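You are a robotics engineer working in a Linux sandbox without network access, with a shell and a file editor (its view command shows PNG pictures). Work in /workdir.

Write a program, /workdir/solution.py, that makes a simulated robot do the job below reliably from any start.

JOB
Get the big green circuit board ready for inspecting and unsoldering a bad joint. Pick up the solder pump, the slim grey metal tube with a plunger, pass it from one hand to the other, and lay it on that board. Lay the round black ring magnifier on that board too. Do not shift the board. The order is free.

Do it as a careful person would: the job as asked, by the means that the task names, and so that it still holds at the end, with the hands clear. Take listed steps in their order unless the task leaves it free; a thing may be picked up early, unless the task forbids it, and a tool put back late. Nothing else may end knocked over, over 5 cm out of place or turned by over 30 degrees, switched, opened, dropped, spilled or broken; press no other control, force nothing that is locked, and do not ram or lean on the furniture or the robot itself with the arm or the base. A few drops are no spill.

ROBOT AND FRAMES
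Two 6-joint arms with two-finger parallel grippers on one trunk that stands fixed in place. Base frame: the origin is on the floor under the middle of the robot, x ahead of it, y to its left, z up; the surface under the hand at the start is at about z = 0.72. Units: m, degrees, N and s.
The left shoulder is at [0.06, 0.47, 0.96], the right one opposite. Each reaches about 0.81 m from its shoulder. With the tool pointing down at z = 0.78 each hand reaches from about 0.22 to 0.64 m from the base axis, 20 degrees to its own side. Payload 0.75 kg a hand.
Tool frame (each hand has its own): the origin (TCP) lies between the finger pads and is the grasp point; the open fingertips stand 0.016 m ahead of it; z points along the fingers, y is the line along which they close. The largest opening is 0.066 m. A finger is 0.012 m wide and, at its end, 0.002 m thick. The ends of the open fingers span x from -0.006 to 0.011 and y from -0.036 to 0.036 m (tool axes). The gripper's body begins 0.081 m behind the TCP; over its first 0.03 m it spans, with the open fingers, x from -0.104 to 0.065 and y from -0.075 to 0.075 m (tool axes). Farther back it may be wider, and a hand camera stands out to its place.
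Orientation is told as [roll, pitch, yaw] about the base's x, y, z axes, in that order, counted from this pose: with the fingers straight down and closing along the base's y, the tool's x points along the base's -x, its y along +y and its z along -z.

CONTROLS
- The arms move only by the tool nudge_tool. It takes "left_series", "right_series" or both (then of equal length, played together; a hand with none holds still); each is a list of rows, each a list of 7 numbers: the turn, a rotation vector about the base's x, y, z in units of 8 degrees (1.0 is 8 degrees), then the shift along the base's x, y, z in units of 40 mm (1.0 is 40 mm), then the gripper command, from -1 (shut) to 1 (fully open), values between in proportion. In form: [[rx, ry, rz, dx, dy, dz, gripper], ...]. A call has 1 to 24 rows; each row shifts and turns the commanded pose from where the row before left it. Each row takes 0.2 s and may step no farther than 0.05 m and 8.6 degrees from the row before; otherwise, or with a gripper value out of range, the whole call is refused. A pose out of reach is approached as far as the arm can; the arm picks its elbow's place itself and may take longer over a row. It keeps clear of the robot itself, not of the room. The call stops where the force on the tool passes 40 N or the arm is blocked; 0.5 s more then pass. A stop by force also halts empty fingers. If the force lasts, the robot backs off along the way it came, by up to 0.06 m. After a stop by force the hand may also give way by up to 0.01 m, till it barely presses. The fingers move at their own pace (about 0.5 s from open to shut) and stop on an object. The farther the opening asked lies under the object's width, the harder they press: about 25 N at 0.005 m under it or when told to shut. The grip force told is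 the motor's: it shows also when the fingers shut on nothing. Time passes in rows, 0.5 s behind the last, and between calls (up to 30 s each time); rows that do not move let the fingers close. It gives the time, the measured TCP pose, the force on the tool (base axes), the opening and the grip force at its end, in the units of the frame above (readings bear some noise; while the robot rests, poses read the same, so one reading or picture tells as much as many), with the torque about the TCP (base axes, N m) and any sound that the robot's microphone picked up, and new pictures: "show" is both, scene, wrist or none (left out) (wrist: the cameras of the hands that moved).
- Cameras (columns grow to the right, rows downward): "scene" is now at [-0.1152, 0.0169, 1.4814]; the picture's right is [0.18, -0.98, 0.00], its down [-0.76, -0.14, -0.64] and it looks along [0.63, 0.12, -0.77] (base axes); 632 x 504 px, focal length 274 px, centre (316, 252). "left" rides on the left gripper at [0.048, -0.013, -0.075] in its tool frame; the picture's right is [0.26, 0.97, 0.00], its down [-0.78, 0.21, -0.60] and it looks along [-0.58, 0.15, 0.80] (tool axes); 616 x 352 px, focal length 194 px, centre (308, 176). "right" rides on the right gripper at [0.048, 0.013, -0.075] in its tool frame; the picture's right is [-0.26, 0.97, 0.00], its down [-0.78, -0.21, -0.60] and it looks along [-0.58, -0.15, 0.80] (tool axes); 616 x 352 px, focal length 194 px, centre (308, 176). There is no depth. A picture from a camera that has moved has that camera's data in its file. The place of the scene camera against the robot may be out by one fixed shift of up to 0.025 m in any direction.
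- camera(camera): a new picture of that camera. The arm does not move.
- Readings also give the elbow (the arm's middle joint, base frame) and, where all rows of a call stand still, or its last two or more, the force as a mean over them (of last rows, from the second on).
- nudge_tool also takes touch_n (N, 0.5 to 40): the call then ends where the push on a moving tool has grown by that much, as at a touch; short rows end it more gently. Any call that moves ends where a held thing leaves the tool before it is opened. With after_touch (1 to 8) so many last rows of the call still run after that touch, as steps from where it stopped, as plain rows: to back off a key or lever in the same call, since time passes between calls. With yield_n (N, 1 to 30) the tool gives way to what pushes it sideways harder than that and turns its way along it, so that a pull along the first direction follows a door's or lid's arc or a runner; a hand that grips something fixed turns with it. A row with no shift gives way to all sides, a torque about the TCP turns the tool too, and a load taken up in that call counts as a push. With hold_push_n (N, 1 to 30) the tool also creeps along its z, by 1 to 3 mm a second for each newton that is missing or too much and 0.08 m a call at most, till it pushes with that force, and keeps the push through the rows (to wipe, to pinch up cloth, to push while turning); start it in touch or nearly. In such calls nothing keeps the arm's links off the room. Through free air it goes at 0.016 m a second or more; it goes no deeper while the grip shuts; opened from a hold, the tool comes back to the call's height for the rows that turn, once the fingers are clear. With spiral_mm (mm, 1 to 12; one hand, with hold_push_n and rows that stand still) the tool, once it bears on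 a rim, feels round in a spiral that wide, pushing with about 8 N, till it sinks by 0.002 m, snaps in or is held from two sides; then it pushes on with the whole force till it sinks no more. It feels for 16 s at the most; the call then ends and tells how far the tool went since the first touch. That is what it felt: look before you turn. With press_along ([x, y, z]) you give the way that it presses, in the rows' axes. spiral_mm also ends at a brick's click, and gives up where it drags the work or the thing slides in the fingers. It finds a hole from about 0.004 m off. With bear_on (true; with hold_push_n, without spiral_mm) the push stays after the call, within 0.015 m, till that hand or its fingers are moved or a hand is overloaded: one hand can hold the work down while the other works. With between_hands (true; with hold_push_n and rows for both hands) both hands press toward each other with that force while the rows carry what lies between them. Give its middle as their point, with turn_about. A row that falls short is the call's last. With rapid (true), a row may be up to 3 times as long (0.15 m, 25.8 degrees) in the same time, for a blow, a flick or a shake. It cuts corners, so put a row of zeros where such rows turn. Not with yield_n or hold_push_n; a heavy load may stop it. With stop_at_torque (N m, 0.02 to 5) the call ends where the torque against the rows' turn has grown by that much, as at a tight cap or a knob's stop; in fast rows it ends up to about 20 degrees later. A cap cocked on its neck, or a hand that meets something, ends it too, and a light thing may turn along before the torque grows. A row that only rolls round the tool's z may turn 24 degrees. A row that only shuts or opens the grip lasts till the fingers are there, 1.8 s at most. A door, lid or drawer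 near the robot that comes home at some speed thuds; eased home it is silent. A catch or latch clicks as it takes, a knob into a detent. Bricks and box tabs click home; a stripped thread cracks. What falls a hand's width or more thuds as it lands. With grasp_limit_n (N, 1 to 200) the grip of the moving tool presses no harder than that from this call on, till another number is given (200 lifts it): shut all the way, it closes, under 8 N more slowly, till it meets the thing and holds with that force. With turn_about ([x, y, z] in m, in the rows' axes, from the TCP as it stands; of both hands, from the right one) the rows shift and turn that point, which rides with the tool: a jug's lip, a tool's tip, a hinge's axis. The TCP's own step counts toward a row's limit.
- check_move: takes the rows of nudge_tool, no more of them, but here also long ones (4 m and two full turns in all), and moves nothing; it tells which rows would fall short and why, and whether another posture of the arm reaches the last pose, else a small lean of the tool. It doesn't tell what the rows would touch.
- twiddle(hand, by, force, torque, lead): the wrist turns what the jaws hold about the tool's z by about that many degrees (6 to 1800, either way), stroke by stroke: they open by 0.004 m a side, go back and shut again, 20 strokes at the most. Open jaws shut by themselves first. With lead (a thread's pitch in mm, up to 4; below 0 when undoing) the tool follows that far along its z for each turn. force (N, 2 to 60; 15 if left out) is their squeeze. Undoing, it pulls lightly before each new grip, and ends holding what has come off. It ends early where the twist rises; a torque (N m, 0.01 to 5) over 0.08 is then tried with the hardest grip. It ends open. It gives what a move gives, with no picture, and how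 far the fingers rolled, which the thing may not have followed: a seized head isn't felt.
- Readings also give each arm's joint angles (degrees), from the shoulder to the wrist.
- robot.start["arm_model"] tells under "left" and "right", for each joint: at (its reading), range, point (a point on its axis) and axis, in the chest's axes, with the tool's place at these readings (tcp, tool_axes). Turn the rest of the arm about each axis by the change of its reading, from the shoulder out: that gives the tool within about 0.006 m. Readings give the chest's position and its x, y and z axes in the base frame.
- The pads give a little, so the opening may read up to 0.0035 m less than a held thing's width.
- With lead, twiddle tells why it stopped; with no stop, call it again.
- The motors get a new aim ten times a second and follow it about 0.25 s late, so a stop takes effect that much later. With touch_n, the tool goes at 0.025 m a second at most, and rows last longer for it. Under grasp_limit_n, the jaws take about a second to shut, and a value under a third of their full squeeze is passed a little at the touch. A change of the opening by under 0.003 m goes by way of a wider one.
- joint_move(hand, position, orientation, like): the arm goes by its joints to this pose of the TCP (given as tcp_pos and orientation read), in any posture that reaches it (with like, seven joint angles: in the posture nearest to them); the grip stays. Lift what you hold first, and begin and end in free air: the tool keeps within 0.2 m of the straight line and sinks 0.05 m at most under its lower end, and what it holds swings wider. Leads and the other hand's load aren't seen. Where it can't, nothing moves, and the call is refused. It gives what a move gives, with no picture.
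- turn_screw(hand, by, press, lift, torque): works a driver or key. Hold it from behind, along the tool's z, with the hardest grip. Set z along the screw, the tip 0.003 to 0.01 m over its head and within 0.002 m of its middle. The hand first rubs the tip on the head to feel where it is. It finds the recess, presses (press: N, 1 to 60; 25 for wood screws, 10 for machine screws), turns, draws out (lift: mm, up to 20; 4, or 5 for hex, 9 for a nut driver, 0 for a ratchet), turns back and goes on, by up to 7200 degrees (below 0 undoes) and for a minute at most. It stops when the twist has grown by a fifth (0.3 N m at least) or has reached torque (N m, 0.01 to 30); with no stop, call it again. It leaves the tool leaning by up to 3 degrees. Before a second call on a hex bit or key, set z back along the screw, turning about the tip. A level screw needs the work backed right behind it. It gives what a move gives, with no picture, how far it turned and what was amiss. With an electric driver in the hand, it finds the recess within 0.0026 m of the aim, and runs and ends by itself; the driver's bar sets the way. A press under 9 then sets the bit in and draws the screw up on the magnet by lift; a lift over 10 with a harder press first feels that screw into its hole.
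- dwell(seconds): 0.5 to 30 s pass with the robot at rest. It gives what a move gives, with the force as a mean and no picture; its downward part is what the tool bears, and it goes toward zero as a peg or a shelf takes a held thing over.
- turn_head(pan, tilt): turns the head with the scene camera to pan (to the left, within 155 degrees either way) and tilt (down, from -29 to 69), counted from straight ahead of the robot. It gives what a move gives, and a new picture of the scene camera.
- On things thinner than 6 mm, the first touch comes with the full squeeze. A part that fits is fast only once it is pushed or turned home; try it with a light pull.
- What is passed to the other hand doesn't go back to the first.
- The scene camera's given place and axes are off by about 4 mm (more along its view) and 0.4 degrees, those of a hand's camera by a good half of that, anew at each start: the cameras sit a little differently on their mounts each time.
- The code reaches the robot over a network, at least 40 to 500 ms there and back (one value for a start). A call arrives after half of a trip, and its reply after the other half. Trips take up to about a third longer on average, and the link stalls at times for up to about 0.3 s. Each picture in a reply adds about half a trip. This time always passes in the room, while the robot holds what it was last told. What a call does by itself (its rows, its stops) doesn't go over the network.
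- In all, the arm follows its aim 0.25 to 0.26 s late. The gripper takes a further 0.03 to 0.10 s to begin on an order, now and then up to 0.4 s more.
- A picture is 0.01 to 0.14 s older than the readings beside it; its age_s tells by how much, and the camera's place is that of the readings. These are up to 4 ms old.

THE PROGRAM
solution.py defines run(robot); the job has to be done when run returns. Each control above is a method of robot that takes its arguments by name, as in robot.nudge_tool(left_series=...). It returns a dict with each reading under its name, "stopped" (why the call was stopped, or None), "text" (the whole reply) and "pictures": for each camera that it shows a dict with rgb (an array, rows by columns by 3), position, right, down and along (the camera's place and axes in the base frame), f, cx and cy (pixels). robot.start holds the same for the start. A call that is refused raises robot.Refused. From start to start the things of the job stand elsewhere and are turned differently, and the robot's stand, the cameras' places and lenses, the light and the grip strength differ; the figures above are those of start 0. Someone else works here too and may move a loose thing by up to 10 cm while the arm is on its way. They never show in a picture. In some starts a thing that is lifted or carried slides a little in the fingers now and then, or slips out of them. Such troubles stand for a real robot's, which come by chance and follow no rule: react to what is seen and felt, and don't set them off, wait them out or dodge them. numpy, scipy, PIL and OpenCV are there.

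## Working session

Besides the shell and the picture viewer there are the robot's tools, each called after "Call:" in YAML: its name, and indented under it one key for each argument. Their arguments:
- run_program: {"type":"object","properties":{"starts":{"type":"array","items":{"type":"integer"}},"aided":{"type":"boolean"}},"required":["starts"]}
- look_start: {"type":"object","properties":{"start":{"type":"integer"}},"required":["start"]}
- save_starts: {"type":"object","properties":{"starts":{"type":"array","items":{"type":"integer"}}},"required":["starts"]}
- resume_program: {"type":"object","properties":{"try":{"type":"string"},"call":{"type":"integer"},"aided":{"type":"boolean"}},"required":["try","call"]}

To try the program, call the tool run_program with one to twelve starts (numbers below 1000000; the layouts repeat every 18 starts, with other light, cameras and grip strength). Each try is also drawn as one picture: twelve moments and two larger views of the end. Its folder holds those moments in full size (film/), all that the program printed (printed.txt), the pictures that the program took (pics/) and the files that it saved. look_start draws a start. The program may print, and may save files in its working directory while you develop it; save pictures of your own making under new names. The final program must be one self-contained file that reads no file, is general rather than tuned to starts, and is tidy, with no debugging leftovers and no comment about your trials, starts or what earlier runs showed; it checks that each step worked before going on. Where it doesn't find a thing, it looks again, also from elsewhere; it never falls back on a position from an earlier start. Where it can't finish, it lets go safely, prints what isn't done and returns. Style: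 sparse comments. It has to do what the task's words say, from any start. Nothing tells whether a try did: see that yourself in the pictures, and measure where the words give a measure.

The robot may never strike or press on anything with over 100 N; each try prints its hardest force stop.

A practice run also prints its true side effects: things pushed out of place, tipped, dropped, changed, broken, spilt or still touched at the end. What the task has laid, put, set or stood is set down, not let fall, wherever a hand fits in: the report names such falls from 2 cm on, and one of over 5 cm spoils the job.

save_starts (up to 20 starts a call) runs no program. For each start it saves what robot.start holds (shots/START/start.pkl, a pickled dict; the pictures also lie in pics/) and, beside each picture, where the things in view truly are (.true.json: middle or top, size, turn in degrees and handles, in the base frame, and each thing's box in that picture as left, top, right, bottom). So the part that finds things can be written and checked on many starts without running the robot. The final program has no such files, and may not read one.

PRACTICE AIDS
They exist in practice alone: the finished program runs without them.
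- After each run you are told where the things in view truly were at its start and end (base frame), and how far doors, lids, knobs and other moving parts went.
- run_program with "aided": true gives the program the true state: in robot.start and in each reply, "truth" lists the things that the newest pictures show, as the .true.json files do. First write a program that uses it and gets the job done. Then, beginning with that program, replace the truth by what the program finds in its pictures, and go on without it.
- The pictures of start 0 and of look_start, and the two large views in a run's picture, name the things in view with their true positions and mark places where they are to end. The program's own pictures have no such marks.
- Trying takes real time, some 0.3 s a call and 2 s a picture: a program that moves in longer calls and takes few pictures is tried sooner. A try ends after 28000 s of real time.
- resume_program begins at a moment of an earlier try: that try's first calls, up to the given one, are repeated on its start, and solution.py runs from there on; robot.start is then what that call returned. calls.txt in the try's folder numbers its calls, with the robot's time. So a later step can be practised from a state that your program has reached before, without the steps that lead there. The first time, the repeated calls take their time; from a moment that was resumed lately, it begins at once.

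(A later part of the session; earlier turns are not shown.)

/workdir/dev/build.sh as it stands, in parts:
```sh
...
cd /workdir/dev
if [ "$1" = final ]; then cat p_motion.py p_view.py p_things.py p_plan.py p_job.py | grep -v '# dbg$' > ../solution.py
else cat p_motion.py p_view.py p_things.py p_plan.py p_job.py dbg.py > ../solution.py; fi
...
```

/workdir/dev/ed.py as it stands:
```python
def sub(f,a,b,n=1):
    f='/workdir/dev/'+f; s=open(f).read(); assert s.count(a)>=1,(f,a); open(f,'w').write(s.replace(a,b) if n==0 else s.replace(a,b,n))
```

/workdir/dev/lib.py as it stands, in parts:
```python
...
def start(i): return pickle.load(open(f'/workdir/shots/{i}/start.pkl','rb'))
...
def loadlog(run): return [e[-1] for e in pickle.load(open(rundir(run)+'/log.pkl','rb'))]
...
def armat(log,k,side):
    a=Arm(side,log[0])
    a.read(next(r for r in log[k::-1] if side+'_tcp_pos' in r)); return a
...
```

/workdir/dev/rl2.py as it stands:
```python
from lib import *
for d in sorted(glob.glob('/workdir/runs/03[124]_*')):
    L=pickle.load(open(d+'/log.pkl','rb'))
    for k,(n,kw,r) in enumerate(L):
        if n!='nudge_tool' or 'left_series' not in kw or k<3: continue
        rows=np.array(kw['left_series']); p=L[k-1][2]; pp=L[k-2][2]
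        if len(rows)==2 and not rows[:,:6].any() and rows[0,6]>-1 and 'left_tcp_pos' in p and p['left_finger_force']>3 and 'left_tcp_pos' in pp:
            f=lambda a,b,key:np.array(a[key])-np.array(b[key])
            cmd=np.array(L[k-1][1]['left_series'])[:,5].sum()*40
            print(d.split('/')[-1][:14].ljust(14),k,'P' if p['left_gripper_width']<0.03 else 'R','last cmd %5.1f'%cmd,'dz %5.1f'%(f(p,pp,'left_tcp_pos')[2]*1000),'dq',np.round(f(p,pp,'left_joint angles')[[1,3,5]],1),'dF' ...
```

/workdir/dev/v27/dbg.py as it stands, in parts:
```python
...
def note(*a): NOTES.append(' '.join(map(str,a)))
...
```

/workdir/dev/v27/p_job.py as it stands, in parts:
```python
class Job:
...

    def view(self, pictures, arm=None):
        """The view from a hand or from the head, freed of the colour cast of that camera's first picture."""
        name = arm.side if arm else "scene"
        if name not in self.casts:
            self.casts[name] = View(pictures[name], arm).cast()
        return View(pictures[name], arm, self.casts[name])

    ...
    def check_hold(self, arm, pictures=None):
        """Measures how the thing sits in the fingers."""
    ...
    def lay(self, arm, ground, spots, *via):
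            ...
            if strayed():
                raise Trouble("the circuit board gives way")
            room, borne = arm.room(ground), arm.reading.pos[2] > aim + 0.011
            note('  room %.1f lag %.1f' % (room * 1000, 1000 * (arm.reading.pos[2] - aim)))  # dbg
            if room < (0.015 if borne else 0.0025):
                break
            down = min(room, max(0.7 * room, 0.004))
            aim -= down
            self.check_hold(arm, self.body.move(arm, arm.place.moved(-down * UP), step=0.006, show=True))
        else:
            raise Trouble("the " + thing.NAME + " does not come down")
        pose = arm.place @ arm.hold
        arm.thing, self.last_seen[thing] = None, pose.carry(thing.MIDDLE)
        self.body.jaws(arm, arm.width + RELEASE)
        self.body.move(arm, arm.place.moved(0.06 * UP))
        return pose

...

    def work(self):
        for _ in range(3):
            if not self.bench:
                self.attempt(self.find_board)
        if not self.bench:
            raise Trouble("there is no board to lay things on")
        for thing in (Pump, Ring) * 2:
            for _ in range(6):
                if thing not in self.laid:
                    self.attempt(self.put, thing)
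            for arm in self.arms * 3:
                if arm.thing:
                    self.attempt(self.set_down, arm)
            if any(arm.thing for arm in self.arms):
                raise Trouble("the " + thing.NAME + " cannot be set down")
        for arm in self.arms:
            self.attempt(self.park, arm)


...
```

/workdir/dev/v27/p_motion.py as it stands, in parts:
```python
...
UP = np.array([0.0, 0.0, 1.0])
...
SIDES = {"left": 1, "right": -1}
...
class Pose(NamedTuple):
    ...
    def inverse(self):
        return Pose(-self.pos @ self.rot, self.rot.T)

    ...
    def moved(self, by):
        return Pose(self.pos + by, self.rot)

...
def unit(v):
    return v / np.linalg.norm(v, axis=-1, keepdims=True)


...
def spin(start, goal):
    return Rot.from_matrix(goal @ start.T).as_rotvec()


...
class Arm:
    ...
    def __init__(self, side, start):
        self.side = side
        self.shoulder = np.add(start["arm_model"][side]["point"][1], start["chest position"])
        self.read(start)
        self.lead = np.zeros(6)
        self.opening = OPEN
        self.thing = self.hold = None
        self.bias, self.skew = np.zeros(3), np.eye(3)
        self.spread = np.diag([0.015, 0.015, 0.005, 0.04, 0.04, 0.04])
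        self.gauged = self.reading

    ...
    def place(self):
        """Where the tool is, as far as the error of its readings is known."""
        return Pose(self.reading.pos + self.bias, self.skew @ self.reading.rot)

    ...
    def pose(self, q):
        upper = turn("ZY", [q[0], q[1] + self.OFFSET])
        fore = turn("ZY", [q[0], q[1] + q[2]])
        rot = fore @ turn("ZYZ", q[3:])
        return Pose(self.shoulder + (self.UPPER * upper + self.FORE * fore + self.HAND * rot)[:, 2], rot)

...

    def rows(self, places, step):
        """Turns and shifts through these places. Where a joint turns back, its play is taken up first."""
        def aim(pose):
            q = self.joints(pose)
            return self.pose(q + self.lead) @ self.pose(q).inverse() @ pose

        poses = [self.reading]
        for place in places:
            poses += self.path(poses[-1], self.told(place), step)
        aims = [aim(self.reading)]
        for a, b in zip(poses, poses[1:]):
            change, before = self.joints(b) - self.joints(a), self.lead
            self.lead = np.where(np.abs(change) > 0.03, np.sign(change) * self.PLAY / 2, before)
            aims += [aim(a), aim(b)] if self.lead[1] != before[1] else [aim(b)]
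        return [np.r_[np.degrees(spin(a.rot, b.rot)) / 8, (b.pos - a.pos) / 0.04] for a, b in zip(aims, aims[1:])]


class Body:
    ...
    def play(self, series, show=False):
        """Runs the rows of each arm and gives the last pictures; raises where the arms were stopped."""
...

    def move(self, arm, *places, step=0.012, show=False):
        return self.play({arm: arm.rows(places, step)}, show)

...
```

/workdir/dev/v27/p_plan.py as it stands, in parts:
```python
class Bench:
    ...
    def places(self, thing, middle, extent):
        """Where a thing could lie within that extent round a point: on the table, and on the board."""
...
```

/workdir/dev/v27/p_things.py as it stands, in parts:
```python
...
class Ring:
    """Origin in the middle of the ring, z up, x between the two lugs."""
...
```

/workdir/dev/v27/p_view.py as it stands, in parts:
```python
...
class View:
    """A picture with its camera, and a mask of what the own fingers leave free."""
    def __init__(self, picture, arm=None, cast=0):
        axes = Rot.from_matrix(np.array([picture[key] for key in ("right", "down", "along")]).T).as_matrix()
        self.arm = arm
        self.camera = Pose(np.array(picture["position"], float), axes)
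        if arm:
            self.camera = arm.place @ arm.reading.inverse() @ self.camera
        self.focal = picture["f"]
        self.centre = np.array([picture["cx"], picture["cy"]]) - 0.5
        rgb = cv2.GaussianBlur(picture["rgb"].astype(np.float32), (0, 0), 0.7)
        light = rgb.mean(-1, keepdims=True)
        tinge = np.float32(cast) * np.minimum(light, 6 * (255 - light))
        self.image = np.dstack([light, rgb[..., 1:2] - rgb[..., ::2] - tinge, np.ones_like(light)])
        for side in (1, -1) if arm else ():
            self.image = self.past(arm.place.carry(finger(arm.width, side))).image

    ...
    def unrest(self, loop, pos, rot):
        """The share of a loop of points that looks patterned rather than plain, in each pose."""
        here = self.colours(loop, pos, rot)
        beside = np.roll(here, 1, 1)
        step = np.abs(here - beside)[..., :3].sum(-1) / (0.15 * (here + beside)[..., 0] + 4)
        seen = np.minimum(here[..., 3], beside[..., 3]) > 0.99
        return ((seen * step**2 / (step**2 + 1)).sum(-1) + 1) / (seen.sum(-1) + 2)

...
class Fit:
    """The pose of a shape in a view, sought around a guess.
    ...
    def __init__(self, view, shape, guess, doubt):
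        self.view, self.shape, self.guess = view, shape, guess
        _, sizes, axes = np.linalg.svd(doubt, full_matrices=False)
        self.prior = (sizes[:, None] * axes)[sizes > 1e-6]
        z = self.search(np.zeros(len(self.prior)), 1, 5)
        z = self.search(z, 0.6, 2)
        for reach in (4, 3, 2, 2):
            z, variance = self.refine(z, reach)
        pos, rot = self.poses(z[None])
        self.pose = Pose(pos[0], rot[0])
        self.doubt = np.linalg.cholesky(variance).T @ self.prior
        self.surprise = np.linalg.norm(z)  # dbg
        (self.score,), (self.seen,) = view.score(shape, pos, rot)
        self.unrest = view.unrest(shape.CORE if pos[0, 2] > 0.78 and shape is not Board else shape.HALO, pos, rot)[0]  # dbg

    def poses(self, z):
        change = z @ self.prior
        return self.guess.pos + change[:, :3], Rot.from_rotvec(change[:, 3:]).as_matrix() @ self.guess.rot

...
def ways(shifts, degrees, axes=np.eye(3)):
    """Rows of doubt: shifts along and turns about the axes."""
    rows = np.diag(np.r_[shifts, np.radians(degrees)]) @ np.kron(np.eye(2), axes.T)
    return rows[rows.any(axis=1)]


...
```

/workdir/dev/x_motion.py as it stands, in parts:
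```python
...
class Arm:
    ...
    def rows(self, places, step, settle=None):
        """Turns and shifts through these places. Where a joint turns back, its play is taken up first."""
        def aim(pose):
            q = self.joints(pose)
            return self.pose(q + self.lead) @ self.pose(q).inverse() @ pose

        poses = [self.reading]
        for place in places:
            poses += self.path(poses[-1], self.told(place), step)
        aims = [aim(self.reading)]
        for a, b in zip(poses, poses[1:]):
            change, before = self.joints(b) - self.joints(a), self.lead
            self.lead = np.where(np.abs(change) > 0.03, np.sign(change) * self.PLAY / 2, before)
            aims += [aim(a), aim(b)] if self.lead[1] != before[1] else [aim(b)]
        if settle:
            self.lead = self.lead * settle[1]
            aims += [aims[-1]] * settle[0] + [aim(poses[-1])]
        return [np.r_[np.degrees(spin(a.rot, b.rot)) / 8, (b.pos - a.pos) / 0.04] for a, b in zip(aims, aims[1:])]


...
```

View /workdir/dev/m.png

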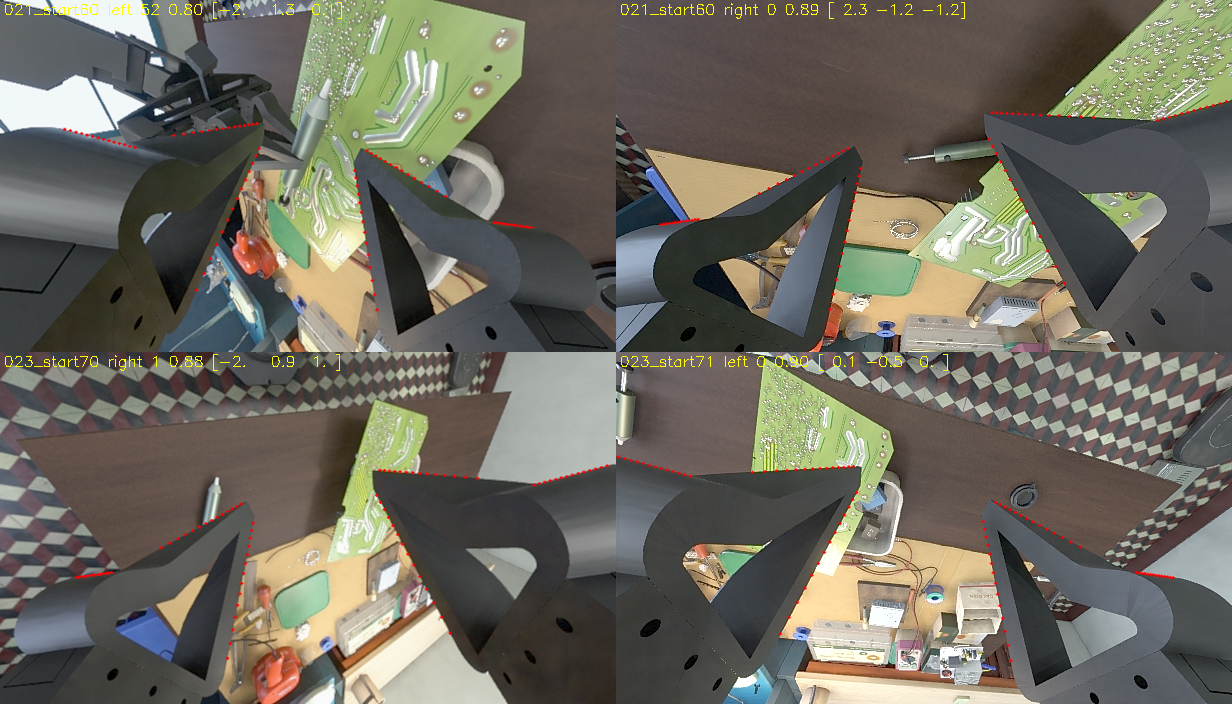

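```bash
cd /workdir/dev; python - <<'E'
from ed import sub
sub('p_motion.py','''        self.bias, self.skew = np.zeros(3), np.eye(3)
''','''        self.bias, self.skew, self.mount = np.zeros(3), np.eye(3), Pose(np.zeros(3))
''')
sub('p_motion.py','''    def rows(self, places, step):
        """Turns and shifts through these places. Where a joint turns back, its play is taken up first."""
''','''    def rows(self, places, step, settle=False):
        """Turns and shifts through these places.

        Where a joint turns back, its play is taken up first. To settle, the joints are eased so as not to creep on.
        """
''')
sub('p_motion.py','''        return [np.r_[np.degrees(spin(a.rot, b.rot)) / 8''','''        if settle:
            self.lead = self.lead / 2
            aims += [aims[-1], aims[-1], aim(poses[-1])]
        return [np.r_[np.degrees(spin(a.rot, b.rot)) / 8''')
sub('p_motion.py','''    def move(self, arm, *places, step=0.012, show=False):
        return self.play({arm: arm.rows(places, step)}, show)''','''    def move(self, arm, *places, step=0.012, show=False, settle=False):
        return self.play({arm: arm.rows(places, step, settle)}, show)''')
sub('p_view.py','self.camera = arm.place @ arm.reading.inverse() @ self.camera','self.camera = arm.place @ arm.mount @ arm.reading.inverse() @ self.camera')
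open('p_things.py','a').write('''

class Fingers:
    """The straight edges of the open fingers, in the tool frame."""
    EDGES = np.array([[(16.6, 52.7, -24), (8.5, 36.7, 15)], [(-2.4, 33.5, 11), (-23.5, 39.3, -47)],
                      [(24.9, 60, -42.5), (24, 49, -42.5)]]) / 1000
    STARTS, STOPS = np.vstack([EDGES, EDGES[:, ::-1] * [1, -1, 1]]).transpose(1, 0, 2)
    POINTS, TANGENTS = np.vstack(np.linspace(STARTS, STOPS, 14)), np.tile(unit(STOPS - STARTS), (14, 1))
    FACE, PLAIN = np.zeros((0, 3)), 1
    contrast, tinted = Ring.contrast, Ring.tinted

    @classmethod
    def contour(cls, eye):
        return cls.POINTS, cls.TANGENTS, np.ones((len(eye), len(cls.POINTS)))
''')
sub('p_job.py','''        """The view from a hand or from the head, freed of the colour cast of that camera's first picture."""
        name = arm.side if arm else "scene"
        if name not in self.casts:
''','''        """The view from a hand or from the head. A camera's first picture tells its colour cast and how it sits."""
        name = arm.side if arm else "scene"
        if name not in self.casts:
            if arm:
                doubt = ways([0.0022, 0.0018, 0.0028], [0.25] * 3, arm.reading.rot)
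                fit = Fit(View(pictures[name]), Fingers, arm.reading, doubt)
                note('mount', name, np.round((arm.reading.inverse() @ fit.pose).pos * 1000, 1), '%.2f' % fit.score)  # dbg
                if fit.score > 0.6:
                    arm.mount = fit.pose.inverse() @ arm.reading
''')
sub('p_job.py','''            self.check_hold(arm, self.body.move(arm, arm.place.moved(-down * UP), step=0.006, show=True))''','''            self.check_hold(arm, self.body.move(arm, arm.place.moved(-down * UP), step=0.006, show=True, settle=True))''')
sub('p_view.py',"""        self.unrest = view.unrest(shape.CORE if pos[0, 2] > 0.78 and shape is not Board else shape.HALO, pos, rot)[0]  # dbg""","""        self.unrest = 0 if shape is Fingers else view.unrest(shape.CORE if pos[0, 2] > 0.78 and shape is not Board else shape.HALO, pos, rot)[0]  # dbg""")
E
cat > fm8.py <<'E'
from lib import *
from multiprocessing import Pool
def one(i):
    s=start(i); out=[]
    for side in SIDES:
        a=Arm(side,s); v=View(s['pictures'][side]); t=time.process_time()
        f=Fit(v,Fingers,a.reading,ways([0.0022,0.0018,0.0028],[0.25]*3,a.reading.rot))
        cam=a.reading.inverse()@v.camera
        out.append(np.r_[i,SIDES[side],f.score,(a.reading.inverse()@f.pose).pos*1000,np.degrees(spin(np.eye(3),(a.reading.inverse()@f.pose).rot)),cam.pos*1000,time.process_time()-t])
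    return out
if __name__=='__main__':
    ids=sorted(int(d.split('/')[-1]) for d in glob.glob('/workdir/shots/*'))
    with Pool(2) as p: A=np.vstack(p.map(one,ids))
    print('score',np.percentile(A[:,2],[0,1,5,50,95]),'t',A[:,-1].mean())
    for s in (1,-1):
        B=A[A[:,1]==s]; print(s,'mean',B[:,3:9].mean(0),'sd',B[:,3:9].std(0),'min',B[:,3:6].min(0),'max',B[:,3:6].max(0))
    print(np.round(A[np.argsort(A[:,2])[:5],:6],2)); print(np.round(A[np.argsort(-abs(A[:,5]))[:5],:6],2))
    for run in ('034_start104','034_start122','034_start140'):
        L=loadlog(run)
        print([np.round((armat(L,k,'left').reading.inverse()@View(L[k]['pictures']['left']).camera).pos*1000,2) for k in range(len(L)) if 'left' in (L[k].get('pictures') or {})][:4])
E
OMP_NUM_THREADS=1 python fm8.py
```

```text
score [0.7652 0.7717 0.7948 0.8622 0.8915] t 0.19905233626898738
1 mean [-0.6742 -0.4714  0.2848 -0.0361 -0.0267 -0.046 ] sd [1.9704 1.4828 2.289  0.1014 0.0544 0.1214] min [-5.1661 -5.9377 -6.866 ] max [4.4223 3.8587 6.9767]
-1 mean [-0.7064  0.1468  0.2657 -0.0144 -0.0092  0.0714] sd [1.9628 1.3743 2.2088 0.0931 0.0583 0.1158] min [-6.2452 -3.4995 -5.1017] max [3.7105 2.8413 6.1982]
[[5071.     -1.      0.77    0.85    0.21   -4.75]
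 [5048.     -1.      0.77   -0.55   -0.24   -0.72]
 [5135.     -1.      0.77   -1.45    2.23   -0.53]
 [5120.     -1.      0.77    1.6     0.43    1.73]
 [5067.     -1.      0.78    1.05    0.4    -0.6 ]]
[[5134.      1.      0.87   -4.25    2.      6.98]
 [5007.      1.      0.88    1.73   -1.     -6.87]
 [5126.     -1.      0.85   -2.78   -3.5     6.2 ]
 [5009.     -1.      0.78   -3.67   -0.55    6.08]
 [5061.     -1.      0.8    -1.75   -3.1     5.63]]
[array([ 47.07, -12.66, -75.2 ]), array([ 47.38, -12.87, -75.33]), array([ 47.07, -12.6 , -75.31]), array([ 47.2 , -12.76, -74.99])]
[array([ 47.24, -13.02, -75.51]), array([ 47.4 , -13.31, -75.06]), array([ 47.28, -13.32, -74.95]), array([ 47.45, -13.16, -74.71])]
[array([ 47.5 , -13.03, -75.09]), array([ 47.09, -13.39, -75.03]), array([ 47.49, -13.09, -74.85]), array([ 47.64, -13.41, -74.72])]
```

```bash
cd /workdir/dev; python - <<'E'
from ed import sub
sub('p_things.py','''[[(16.6, 52.7, -24), (8.5, 36.7, 15)], [(-2.4, 33.5, 11), (-23.5, 39.3, -47)],
                      [(24.9, 60, -42.5), (24, 49, -42.5)]]''','''[[(15.9, 52.7, -23.7), (7.8, 36.7, 15.3)], [(-3.1, 33.5, 11.3), (-24.2, 39.3, -46.7)],
                      [(24.2, 60, -42.2), (23.3, 49, -42.2)]]''')
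E
OMP_NUM_THREADS=1 python fm8.py | head -3; ./build.sh
```

```text
score [0.6851 0.771  0.7944 0.8622 0.8917] t 0.21255327438924057
1 mean [ 0.0184 -0.4738  0.0007 -0.0355 -0.0244 -0.0478] sd [1.9723 1.4853 2.293  0.1004 0.054  0.1216] min [-4.4661 -5.9524 -7.1431] max [5.1019 3.862  6.6515]
-1 mean [-0.0102  0.1495 -0.0214 -0.0129 -0.0057  0.0718] sd [1.9667 1.3737 2.206  0.0919 0.0562 0.1154] min [-5.5875 -3.4815 -5.429 ] max [4.4179 2.8534 5.9093]
1324 ../solution.py
```

Call:
run_program:
  starts: [104,5134,5007,5126,5009,5061]

```text
start 104: the program ran to its end; ended at 175 s after 57 calls; force stops 0; side effects: none; picture: runs/036_start104/film.png
truly, at the start (base frame, m): solder pump middle [0.511, -0.26, 0.73], turned -10.0 degrees; green circuit board middle [0.553, -0.067, 0.785], turned -106.0 degrees; ring magnifier middle [0.526, 0.378, 0.728], turned 115.0 degrees; blue film capacitor middle [0.54, 0.031, 0.752], turned -49.0 degrees; black eight microfarad capacitor middle [0.529, 0.025, 0.733], turned -89.0 degrees; solder pump plunger middle [0.43, -0.246, 0.73], slid to -0.0 (shut 0.0, open 0.032); open parts tub middle [0.57, 0.0, 0.755], turned -90.0 degrees; brown four microfarad capacitor middle [0.62, 0.036, 0.755], turned -17.0 degrees; brown five microfarad capacitor middle [0.617, 0.027, 0.734], turned -9.0 degrees; long-nose pliers handle middle [0.74, 0.021, 0.732], turned to -0.0 degrees (shut 0.0, open 32.0); long-nose pliers middle [0.754, 0.033, 0.732], turned 92.0 degrees; black wire offcut middle [0.673, -0.214, 0.726]
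truly, at the end (base frame, m): solder pump middle [0.476, 0.011, 0.813], turned 132.0 degrees; green circuit board middle [0.553, -0.067, 0.785], turned -106.0 degrees; ring magnifier middle [0.422, -0.04, 0.809], turned 57.0 degrees; solder pump plunger middle [0.53, -0.049, 0.811], slid to -0.0 (shut 0.0, open 0.032)
truly, parts that move: solder pump plunger slides from 0 (shut) to 32 (open) mm: -0 at the start, -0 to -0 on the way, -0 at the end; long-nose pliers handle turns from 0 (shut) to 32 (open) degrees: -0 at the start, -0 to -0 on the way, -0 at the end; solder pump button slides from 0 (shut) to 3 (open) mm: -0 at the start, -0 to -0 on the way, -0 at the end

start 5134: the program ran to its end; ended at 221 s after 80 calls; force stops 0; side effects: none; picture: runs/036_start5134/film.png
truly, at the start (base frame, m): solder pump middle [0.51, -0.215, 0.73], turned -112.0 degrees; green circuit board middle [0.503, -0.067, 0.785], turned -106.0 degrees; ring magnifier middle [0.548, 0.157, 0.728], turned -5.0 degrees; open parts tub middle [0.52, 0.0, 0.755], turned -90.0 degrees; blue film capacitor middle [0.49, 0.031, 0.752], turned -49.0 degrees; black eight microfarad capacitor middle [0.479, 0.025, 0.733], turned -89.0 degrees; black point-three microfarad capacitor middle [0.521, 0.031, 0.732], turned -87.0 degrees; black wire offcut middle [0.623, -0.214, 0.726]; brown four microfarad capacitor middle [0.57, 0.036, 0.755], turned -17.0 degrees; brown five microfarad capacitor middle [0.567, 0.027, 0.734], turned -9.0 degrees; hand coil of solder middle [0.679, -0.231, 0.728], turned -78.0 degrees; long-nose pliers handle middle [0.69, 0.021, 0.732], turned to -0.0 degrees (shut 0.0, open 32.0); long-nose pliers middle [0.704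, 0.033, 0.732], turned 92.0 degrees
truly, at the end (base frame, m): solder pump middle [0.454, -0.013, 0.813], turned 129.0 degrees; green circuit board middle [0.503, -0.067, 0.785], turned -106.0 degrees; ring magnifier middle [0.375, -0.038, 0.81], turned 51.0 degrees; solder pump plunger middle [0.506, -0.076, 0.811], slid to -0.0 (shut 0.0, open 0.032); black wire offcut middle [0.623, -0.214, 0.726]; blue film capacitor middle [0.49, 0.031, 0.752], turned -49.0 degrees
truly, parts that move: long-nose pliers handle turns from 0 (shut) to 32 (open) degrees: -0 at the start, -0 to -0 on the way, -0 at the end; solder pump plunger slides from 0 (shut) to 32 (open) mm: -0 at the start, -0 to -0 on the way, -0 at the end; solder pump button slides from 0 (shut) to 3 (open) mm: -0 at the start, -0 to -0 on the way, -0 at the end; wire strippers handle turns from 0 (shut) to 32 (open) degrees: -0 at the start, -0 to -0 on the way, -0 at the end
Setback: the solder pump is no longer where it was
Setback: the solder pump left no room for the other hand

start 5007: the program ran to its end; ended at 163 s after 55 calls; force stops 0; side effects: none; picture: runs/036_start5007/film.png
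truly, at the start (base frame, m): solder pump middle [0.457, -0.361, 0.73], turned 112.0 degrees; green circuit board middle [0.503, -0.067, 0.785], turned -106.0 degrees; ring magnifier middle [0.385, 0.158, 0.728], turned -149.0 degrees; blue film capacitor middle [0.49, 0.031, 0.752], turned -49.0 degrees; open parts tub middle [0.52, 0.0, 0.755], turned -90.0 degrees; black point-three microfarad capacitor middle [0.521, 0.031, 0.732], turned -87.0 degrees; brown four microfarad capacitor middle [0.57, 0.036, 0.755], turned -17.0 degrees; brown five microfarad capacitor middle [0.567, 0.027, 0.734], turned -9.0 degrees; solder pump plunger middle [0.488, -0.436, 0.73], slid to -0.0 (shut 0.0, open 0.032); black wire offcut middle [0.623, -0.214, 0.726]; long-nose pliers handle middle [0.69, 0.021, 0.732], turned to -0.0 degrees (shut 0.0, open 32.0); hand coil of solder middle [0.679, -0.231, 0.728], turned -78.0 degrees; long-nose pliers middle [0.704, 0.033, 0.732], turned 92.0 degrees; rusty flat file middle [0.715, -0.394, 0.726], turned 164.0 degrees; red screwdriver middle [0.813, -0.368, 0.736], turned -6.0 degrees
truly, at the end (base frame, m): solder pump middle [0.451, -0.014, 0.813], turned 129.0 degrees; green circuit board middle [0.503, -0.067, 0.785], turned -106.0 degrees; ring magnifier middle [0.377, -0.04, 0.809], turned -105.0 degrees; solder pump plunger middle [0.502, -0.078, 0.811], slid to -0.0 (shut 0.0, open 0.032); black wire offcut middle [0.623, -0.214, 0.726]
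truly, parts that move: solder pump plunger slides from 0 (shut) to 32 (open) mm: -0 at the start, -0 to -0 on the way, -0 at the end; long-nose pliers handle turns from 0 (shut) to 32 (open) degrees: -0 at the start, -0 to -0 on the way, -0 at the end; solder pump button slides from 0 (shut) to 3 (open) mm: -0 at the start, -0 to -0 on the way, -0 at the end; wire strippers handle turns from 0 (shut) to 32 (open) degrees: -0 at the start, -0 to -0 on the way, -0 at the end

start 5126: the program ran to its end; ended at 183 s after 58 calls; force stops 0; side effects: none; picture: runs/036_start5126/film.png
truly, at the start (base frame, m): solder pump middle [0.511, -0.26, 0.73], turned -10.0 degrees; green circuit board middle [0.553, -0.067, 0.785], turned -106.0 degrees; ring magnifier middle [0.526, 0.378, 0.728], turned 115.0 degrees; solder pump plunger middle [0.43, -0.246, 0.73], slid to -0.0 (shut 0.0, open 0.032); open parts tub middle [0.57, 0.0, 0.755], turned -90.0 degrees; brown four microfarad capacitor middle [0.62, 0.036, 0.755], turned -17.0 degrees; brown five microfarad capacitor middle [0.617, 0.027, 0.734], turned -9.0 degrees
truly, at the end (base frame, m): solder pump middle [0.473, 0.012, 0.813], turned 137.0 degrees; green circuit board middle [0.553, -0.067, 0.785], turned -106.0 degrees; ring magnifier middle [0.421, -0.038, 0.81], turned 56.0 degrees; solder pump plunger middle [0.532, -0.044, 0.811], slid to -0.0 (shut 0.0, open 0.032)
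truly, parts that move: solder pump plunger slides from 0 (shut) to 32 (open) mm: -0 at the start, -0 to -0 on the way, -0 at the end; solder pump button slides from 0 (shut) to 3 (open) mm: -0 at the start, -0 to -0 on the way, -0 at the end; long-nose pliers handle turns from 0 (shut) to 32 (open) degrees: -0 at the start, -0 to -0 on the way, -0 at the end

start 5009: the program ran to its end; ended at 227 s after 63 calls; force stops 0; side effects: none; picture: runs/036_start5009/film.png
truly, at the start (base frame, m): solder pump middle [0.423, -0.365, 0.73], turned 32.0 degrees; green circuit board middle [0.503, -0.067, 0.785], turned -106.0 degrees; ring magnifier middle [0.399, 0.165, 0.728], turned 69.0 degrees; blue film capacitor middle [0.49, 0.031, 0.752], turned -49.0 degrees; black eight microfarad capacitor middle [0.479, 0.025, 0.733], turned -89.0 degrees; open parts tub middle [0.52, 0.0, 0.755], turned -90.0 degrees; black point-three microfarad capacitor middle [0.521, 0.031, 0.732], turned -87.0 degrees; solder pump plunger middle [0.354, -0.409, 0.73], slid to -0.0 (shut 0.0, open 0.032); brown four microfarad capacitor middle [0.57, 0.036, 0.755], turned -17.0 degrees; brown five microfarad capacitor middle [0.567, 0.027, 0.734], turned -9.0 degrees; black wire offcut middle [0.623, -0.214, 0.726]; hand coil of solder middle [0.679, -0.231, 0.728], turned -78.0 degrees; red screwdriver middle [0.813, -0.368, 0.736], turned -6.0 degrees; rusty flat file middle [0.715, -0.394, 0.726], turned 164.0 degrees; long-nose pliers handle middle [0.69, 0.021, 0.732], turned to -0.0 degrees (shut 0.0, open 32.0); long-nose pliers middle [0.704, 0.033, 0.732], turned 92.0 degrees
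truly, at the end (base frame, m): solder pump middle [0.452, -0.014, 0.813], turned 129.0 degrees; green circuit board middle [0.503, -0.067, 0.785], turned -106.0 degrees; ring magnifier middle [0.371, -0.04, 0.809], turned 75.0 degrees; solder pump plunger middle [0.503, -0.078, 0.811], slid to -0.0 (shut 0.0, open 0.032); black wire offcut middle [0.623, -0.214, 0.726]; blue film capacitor middle [0.49, 0.031, 0.752], turned -49.0 degrees
truly, parts that move: solder pump plunger slides from 0 (shut) to 32 (open) mm: -0 at the start, -0 to -0 on the way, -0 at the end; long-nose pliers handle turns from 0 (shut) to 32 (open) degrees: -0 at the start, -0 to -0 on the way, -0 at the end; solder pump button slides from 0 (shut) to 3 (open) mm: -0 at the start, -0 to -0 on the way, -0 at the end; wire strippers handle turns from 0 (shut) to 32 (open) degrees: -0 at the start, -0 to -0 on the way, -0 at the end
Setback: the solder pump is no longer where it was

start 5061: the program ran to its end; ended at 172 s after 57 calls; force stops 0; side effects: none; picture: runs/036_start5061/film.png
truly, at the start (base frame, m): solder pump middle [0.457, -0.361, 0.73], turned 112.0 degrees; green circuit board middle [0.503, -0.067, 0.785], turned -106.0 degrees; ring magnifier middle [0.385, 0.158, 0.728], turned -149.0 degrees; solder pump button middle [0.472, -0.396, 0.742], slid to -0.0 (shut 0.0, open 0.003); blue film capacitor middle [0.49, 0.031, 0.752], turned -49.0 degrees; black eight microfarad capacitor middle [0.479, 0.025, 0.733], turned -89.0 degrees; open parts tub middle [0.52, 0.0, 0.755], turned -90.0 degrees; black wire offcut middle [0.623, -0.214, 0.726]; black point-three microfarad capacitor middle [0.521, 0.031, 0.732], turned -87.0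 degrees; brown four microfarad capacitor middle [0.57, 0.036, 0.755], turned -17.0 degrees; brown five microfarad capacitor middle [0.567, 0.027, 0.734], turned -9.0 degrees; hand coil of solder middle [0.679, -0.231, 0.728], turned -78.0 degrees; red screwdriver middle [0.813, -0.368, 0.736], turned -6.0 degrees; rusty flat file middle [0.715, -0.394, 0.726], turned 164.0 degrees
truly, at the end (base frame, m): solder pump middle [0.457, -0.013, 0.813], turned 129.0 degrees; green circuit board middle [0.503, -0.067, 0.785], turned -106.0 degrees; ring magnifier middle [0.378, -0.042, 0.81], turned -119.0 degrees; solder pump plunger middle [0.508, -0.076, 0.81], slid to -0.0 (shut 0.0, open 0.032); black wire offcut middle [0.623, -0.214, 0.726]; blue film capacitor middle [0.49, 0.031, 0.752], turned -49.0 degrees; rusty flat file middle [0.715, -0.394, 0.726], turned 164.0 degrees
truly, parts that move: solder pump button slides from 0 (shut) to 3 (open) mm: -0 at the start, -0 to -0 on the way, -0 at the end; solder pump plunger slides from 0 (shut) to 32 (open) mm: -0 at the start, -0 to -0 on the way, -0 at the end; wire strippers handle turns from 0 (shut) to 32 (open) degrees: -0 at the start, -0 to -0 on the way, -0 at the end; long-nose pliers handle turns from 0 (shut) to 32 (open) degrees: -0 at the start, -0 to -0 on the way, -0 at the end
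Setback: the ring magnifier is no longer where it was
```

```bash
cd /workdir; for d in runs/036_*; do echo == $d; grep -E "mount" $d/dbg.txt | tr '\n' ' '; echo; grep -E "^  room|plan lay|hold" $d/dbg.txt | awk '/room/{printf "%s(%s) ",$2,$4} /plan lay/{printf "| "}'; echo; grep -B3 -A6 SETBACK $d/dbg.txt | cut -c1-130 | head -24; done; cd dev; sed -i "s/03\[124\]_/036_/" rl2.py; python rl2.py | cut -c1-20,75-150
```

```text
== runs/036_start104
mount left [-1.5  1.9  3.8] 0.86 mount right [ 0.5  0.8 -1.3] 0.89 
| | 16.2(0.0) 5.7(0.3) 5.3(3.9) 0.7(3.3) | | 20.9(0.0) 5.2(-1.4) 1.3(-1.3) 
== runs/036_start5007
mount left [ 2.3 -1.1 -6.2] 0.82 mount right [-0.2 -1.8 -1.2] 0.89 
| | 20.1(0.0) 6.9(0.7) 3.0(1.7) -1.8(-0.2) | | 18.8(0.0) 5.9(-0.0) 1.6(-0.2) 
== runs/036_start5009
mount left [-2.1 -2.5  0. ] 0.84 mount right [-2.9 -0.3  5.9] 0.88 
| | 12.9(0.0) 6.0(1.9) 3.3(3.4) 1.2(4.8) | | 20.6(0.0) 6.0(-0.1) 1.2(-0.7) 
   plan grip the solder pump cost 0.12
6 r pump 0.78 u0.22 s0.84 z0.8 at [ 415. -355.  734.] yaw -148 d [3.7 0.5 3.6]
7 r pump 0.00 u0.15 s0.87 z0.2 BAD at [ 414. -355.  734.] yaw -148 d [-0.8 -0.3  0.3]
## SETBACK 7 the solder pump is no longer where it was
   plan look there cost 2.80
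10 r pump 0.61 u0.08 s0.59 z0.8 at [ 427. -425.  730.] yaw -14 d [ 5.3 -1.2 -0.2]
10 r pump 0.67 u0.09 s0.61 z1.3 at [ 458. -434.  728.] yaw 166 d [ 9.5 -2.3 -2.1]
10 r pump 0.41 u0.22 s0.73 z0.4 BAD at [ 303. -382.  733.] yaw -90 d [0.1 0.1 3.2]
10 r pump 0.37 u0.27 s0.77 z1.0 BAD at [ 303. -415.  723.] yaw 91 d [-0.3 -4.8 -7. ]
10 r pump 0.34 u0.26 s0.73 z1.4 BAD at [ 303. -441.  722.] yaw 90 d [-0.1 -9.4 -7.8]
== runs/036_start5061
mount left [ 0.4  1.2 -0.3] 0.85 mount right [-1.4 -3.1  5.5] 0.85 
| | 22.1(0.0) 6.0(-0.6) 2.3(-0.4) | | 18.3(0.0) 5.5(1.2) 1.6(1.3) 
36 l boar 0.20 u0.65 s0.79 z0.3 BAD bias [-12.7  11.    3.4] skew [-1.2  1.9 -0.3]
36 l magn 0.79 u0.09 s1.00 z0.4 at [367. 171. 729.] yaw 9 d [-3.3  0.4  1. ]
37 l magn 0.04 u0.16 s1.00 z0.3 BAD at [368. 172. 729.] yaw 9 d [ 1.   0.7 -0.1]
## SETBACK 37 the ring magnifier is no longer where it was
   plan look there cost 2.80
39 l boar 0.60 u0.51 s0.42 z0.2 bias [-13.   11.    3.4] skew [-1.2  1.9 -0.2]
39 l magn 0.87 u0.09 s1.00 z0.3 at [459. 178. 726.] yaw 0 d [-0.1 -0.7 -1.8]
39 l magn 0.56 u0.37 s0.62 z1.2 BAD at [286. 215. 729.] yaw -0 d [-2.6 -4.4  1. ]
39 l magn 0.64 u0.57 s0.91 z0.9 BAD at [287. 113. 734.] yaw -0 d [-1.6  1.7  6.4]
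39 l magn 0.31 u0.48 s0.87 z0.5 BAD at [433.  27. 814.] yaw -0 d [-1.7  1.   0.6]
== runs/036_start5126
mount left [-1.7 -2.1 -0.4] 0.86 mount right [-2.2 -2.9  6.3] 0.88 
| | 18.6(0.0) 10.6(4.6) 3.4(4.9) -0.3(4.7) | | 18.1(0.0) 5.2(-0.4) 4.2(2.4) -1.6(1.1) 
== runs/036_start5134
mount left [-3.4  1.5  4.7] 0.83 mount right [-0.4 -0.7 -0.8] 0.90 
| | 18.4(0.0) 6.0(0.5) 2.7(1.4) -0.1(1.3) | | 17.1(0.0) 8.6(4.0) 0.0(1.9) | | 21.5(0.0) 6.4(-0.5) 2.2(-0.2) 
5 r boar 0.65 u0.50 s0.26 z0.5 bias [-5.2 14.6 -3.1] skew [-2.6 -2.6  4. ]
5 r pump 0.85 u0.30 s0.94 z0.4 at [ 509. -202.  729.] yaw 69 d [ 1.8  2.  -0.6]
6 r pump 0.01 u0.39 s0.96 z0.2 BAD at [ 509. -201.  730.] yaw 69 d [-0.3  0.3  0.1]
## SETBACK 6 the solder pump is no longer where it was
   plan look there cost 2.80
8 r boar 0.64 u0.78 s0.28 z0.8 bias [-3.  14.5 -6.2] skew [-2.3 -2.9  3. ]
8 r pump 0.85 u0.24 s0.83 z1.3 at [ 462. -165.  725.] yaw 24 d [-1.7 -0.4 -4.8]
8 r pump 0.67 u0.23 s0.73 z1.9 at [ 480. -159.  734.] yaw -156 d [-7.8 -8.1  3.5]
8 r pump 0.45 u0.33 s0.47 z0.4 BAD at [ 510. -144.  730.] yaw 30 d [-2.1  0.2  0.1]
8 r pump 0.39 u0.32 s0.56 z2.3 BAD at [ 520. -140.  740.] yaw -152 d [-16.3  -9.9   9.9]
--
  room 2.7 lag 1.4
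24 r pump 0.79 u0.21 s0.58 z0.2 hold [-16.7  -0.2  19.4] s -24.1 pitch 19.6 w 17.8
  room -0.1 lag 1.3
## SETBACK 26 the solder pump left no room for the other hand
   plan look there cost 2.80
28 r pump 0.85 u0.15 s1.00 z0.6 at [ 466. -420.  730.] yaw 17 d [0.1 1.8 0.3]
28 r pump 0.61 u0.14 s1.00 z1.1 at [ 486. -414.  732.] yaw -164 d [-7.7  0.6  2.4]
28 r pump 0.54 u0.14 s1.00 z1.2 at [ 504. -409.  726.] yaw -164 d [-4.1 -1.4 -4.1]
28 r pump 0.84 u0.15 s1.00 z2.1 at [ 466. -419.  732.] yaw 16 d [-14.6  -4.6   2.4]
28 r pump 0.40 u0.33 s0.51 z0.5 BAD at [ 485. -568.  731.] yaw -14 d [-2.1 -0.5  0.9]
036_start104   34 P .  1.] | open d [0.3 0.  0. ] dq [0.1 0.  0. ] dF [-0.  1. -0.] q4 55
036_start104   54 R 29.   4.] | open d [-0.8  0.5  0.4] dq [ 0.  -0.2  0.4] dF [-21.  32.  -3.] 
036_start5007  31 P 34.  -2.] | open d [-0.2  0.2  0.1] dq [ 0.  -0.1  0.2] dF [ 23. -30.   2.] 
036_start5007  51 R .  2.] | open d [-0.8  0.6 -0.8] dq [0.  0.  0.1] dF [-8. 13. -3.] q4 61
036_start5009  41 P .  1.] | open d [-0.1 -0.3 -0.1] dq [ 0.   0.1 -0.1] dF [-5.  6. -2.] q4 55
036_start5009  60 R .  0.] | open d [-0.4  0.4 -0.2] dq [ 0.  -0.1  0.2] dF [-4.  6. -1.] q4 56
036_start5061  30 P .  0.] | open d [-0.2  0.3 -0.5] dq [ 0.   0.1 -0.1] dF [ 3. -5. -0.] q4 48
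036_start5061  54 R . -1.] | open d [-0.1  0.2 -0.2] dq [0.1 0.1 0. ] dF [  8. -12.   0.] q4 63
036_start5126  34 P .  2.] | open d [ 0.   0.1 -0.5] dq [ 0.   0.  -0.1] dF [-2.  3. -2.] q4 55
036_start5126  55 R . -2.] | open d [ 0.6 -1.  -0.2] dq [ 0.1  0.  -0.3] dF [  7. -11.   2.] q4 
036_start5134  56 P . -1.] | open d [ 0.  -0.2 -2.6] dq [ 0.   0.5 -0.8] dF [ 24. -34.   2.] q4 
036_start5134  76 R . -1.] | open d [ 0.3 -0.7  0. ] dq [ 0.  -0.1 -0.1] dF [ 5. -7.  2.] q4 66
```

```bash
cd /workdir/dev; python - <<'E'
from ed import sub
sub('p_job.py','''        """The view from a hand or from the head. A camera's first picture tells its colour cast and how it sits."""
        name = arm.side if arm else "scene"
        if name not in self.casts:
            if arm:
                doubt = ways([0.0022, 0.0018, 0.0028], [0.25] * 3, arm.reading.rot)
                fit = Fit(View(pictures[name]), Fingers, arm.reading, doubt)
                note('mount', name, np.round((arm.reading.inverse() @ fit.pose).pos * 1000, 1), '%.2f' % fit.score)  # dbg
                if fit.score > 0.6:
                    arm.mount = fit.pose.inverse() @ arm.reading
''','''        """The view from a hand or from the head, freed of the colour cast of that camera's first picture."""
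        name = arm.side if arm else "scene"
        if name not in self.casts:
''')
sub('p_job.py','''    def view(self, pictures, arm=None):
''','''    def align_cameras(self):
        """Measures by the fingers in its first picture how each hand's camera sits on its mount."""
        for arm in self.arms:
            doubt = ways([0.0022, 0.0018, 0.0028], [0.25, 0.25, 0.25], arm.reading.rot)
            fit = Fit(View(self.robot.start["pictures"][arm.side]), Fingers, arm.reading, doubt)
            note('mount', arm.side, np.round((arm.reading.inverse() @ fit.pose).pos * 1000, 1), '%.2f' % fit.score)  # dbg
            if fit.score > 0.6:
                arm.mount = fit.pose.inverse() @ arm.reading

    def view(self, pictures, arm=None):
''')
sub('p_job.py','''    def work(self):
''','''    def work(self):
        self.align_cameras()
''')
E
./build.sh final; cd ..; grep -nE "dbg|note\(|mishap\(|pickle|open\(|Rec\b|MISHAP|start[0-9]|trial|debug|truth" solution.py; awk 'length>120{print FNR": "length}' solution.py; mkdir -p dev/v28; cp dev/p_*.py dev/dbg.py solution.py dev/v28/; diff dev/v27/solution.py solution.py
```

```text
1272 ../solution.py
126c126
<         self.bias, self.skew = np.zeros(3), np.eye(3)
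---
>         self.bias, self.skew, self.mount = np.zeros(3), np.eye(3), Pose(np.zeros(3))
226,227c226,230
<     def rows(self, places, step):
<         """Turns and shifts through these places. Where a joint turns back, its play is taken up first."""
---
>     def rows(self, places, step, settle=False):
>         """Turns and shifts through these places.
> 
>         Where a joint turns back, its play is taken up first. To settle, the joints are eased so as not to creep on.
>         """
239a243,245
>         if settle:
>             self.lead = self.lead / 2
>             aims += [aims[-1], aims[-1], aim(poses[-1])]
271,272c277,278
<     def move(self, arm, *places, step=0.012, show=False):
<         return self.play({arm: arm.rows(places, step)}, show)
---
>     def move(self, arm, *places, step=0.012, show=False, settle=False):
>         return self.play({arm: arm.rows(places, step, settle)}, show)
290c296
<             self.camera = arm.place @ arm.reading.inverse() @ self.camera
---
>             self.camera = arm.place @ arm.mount @ arm.reading.inverse() @ self.camera
683a690,703
> class Fingers:
>     """The straight edges of the open fingers, in the tool frame."""
>     EDGES = np.array([[(15.9, 52.7, -23.7), (7.8, 36.7, 15.3)], [(-3.1, 33.5, 11.3), (-24.2, 39.3, -46.7)],
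>                       [(24.2, 60, -42.2), (23.3, 49, -42.2)]]) / 1000
>     STARTS, STOPS = np.vstack([EDGES, EDGES[:, ::-1] * [1, -1, 1]]).transpose(1, 0, 2)
>     POINTS, TANGENTS = np.vstack(np.linspace(STARTS, STOPS, 14)), np.tile(unit(STOPS - STARTS), (14, 1))
>     FACE, PLAIN = np.zeros((0, 3)), 1
>     contrast, tinted = Ring.contrast, Ring.tinted
> 
>     @classmethod
>     def contour(cls, eye):
>         return cls.POINTS, cls.TANGENTS, np.ones((len(eye), len(cls.POINTS)))
> 
> 
882a903,910
>     def align_cameras(self):
>         """Measures by the fingers in its first picture how each hand's camera sits on its mount."""
>         for arm in self.arms:
>             doubt = ways([0.0022, 0.0018, 0.0028], [0.25, 0.25, 0.25], arm.reading.rot)
>             fit = Fit(View(self.robot.start["pictures"][arm.side]), Fingers, arm.reading, doubt)
>             if fit.score > 0.6:
>                 arm.mount = fit.pose.inverse() @ arm.reading
> 
1133c1161
<             self.check_hold(arm, self.body.move(arm, arm.place.moved(-down * UP), step=0.006, show=True))
---
>             self.check_hold(arm, self.body.move(arm, arm.place.moved(-down * UP), step=0.006, show=True, settle=True))
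1216a1245
>         self.align_cameras()
```

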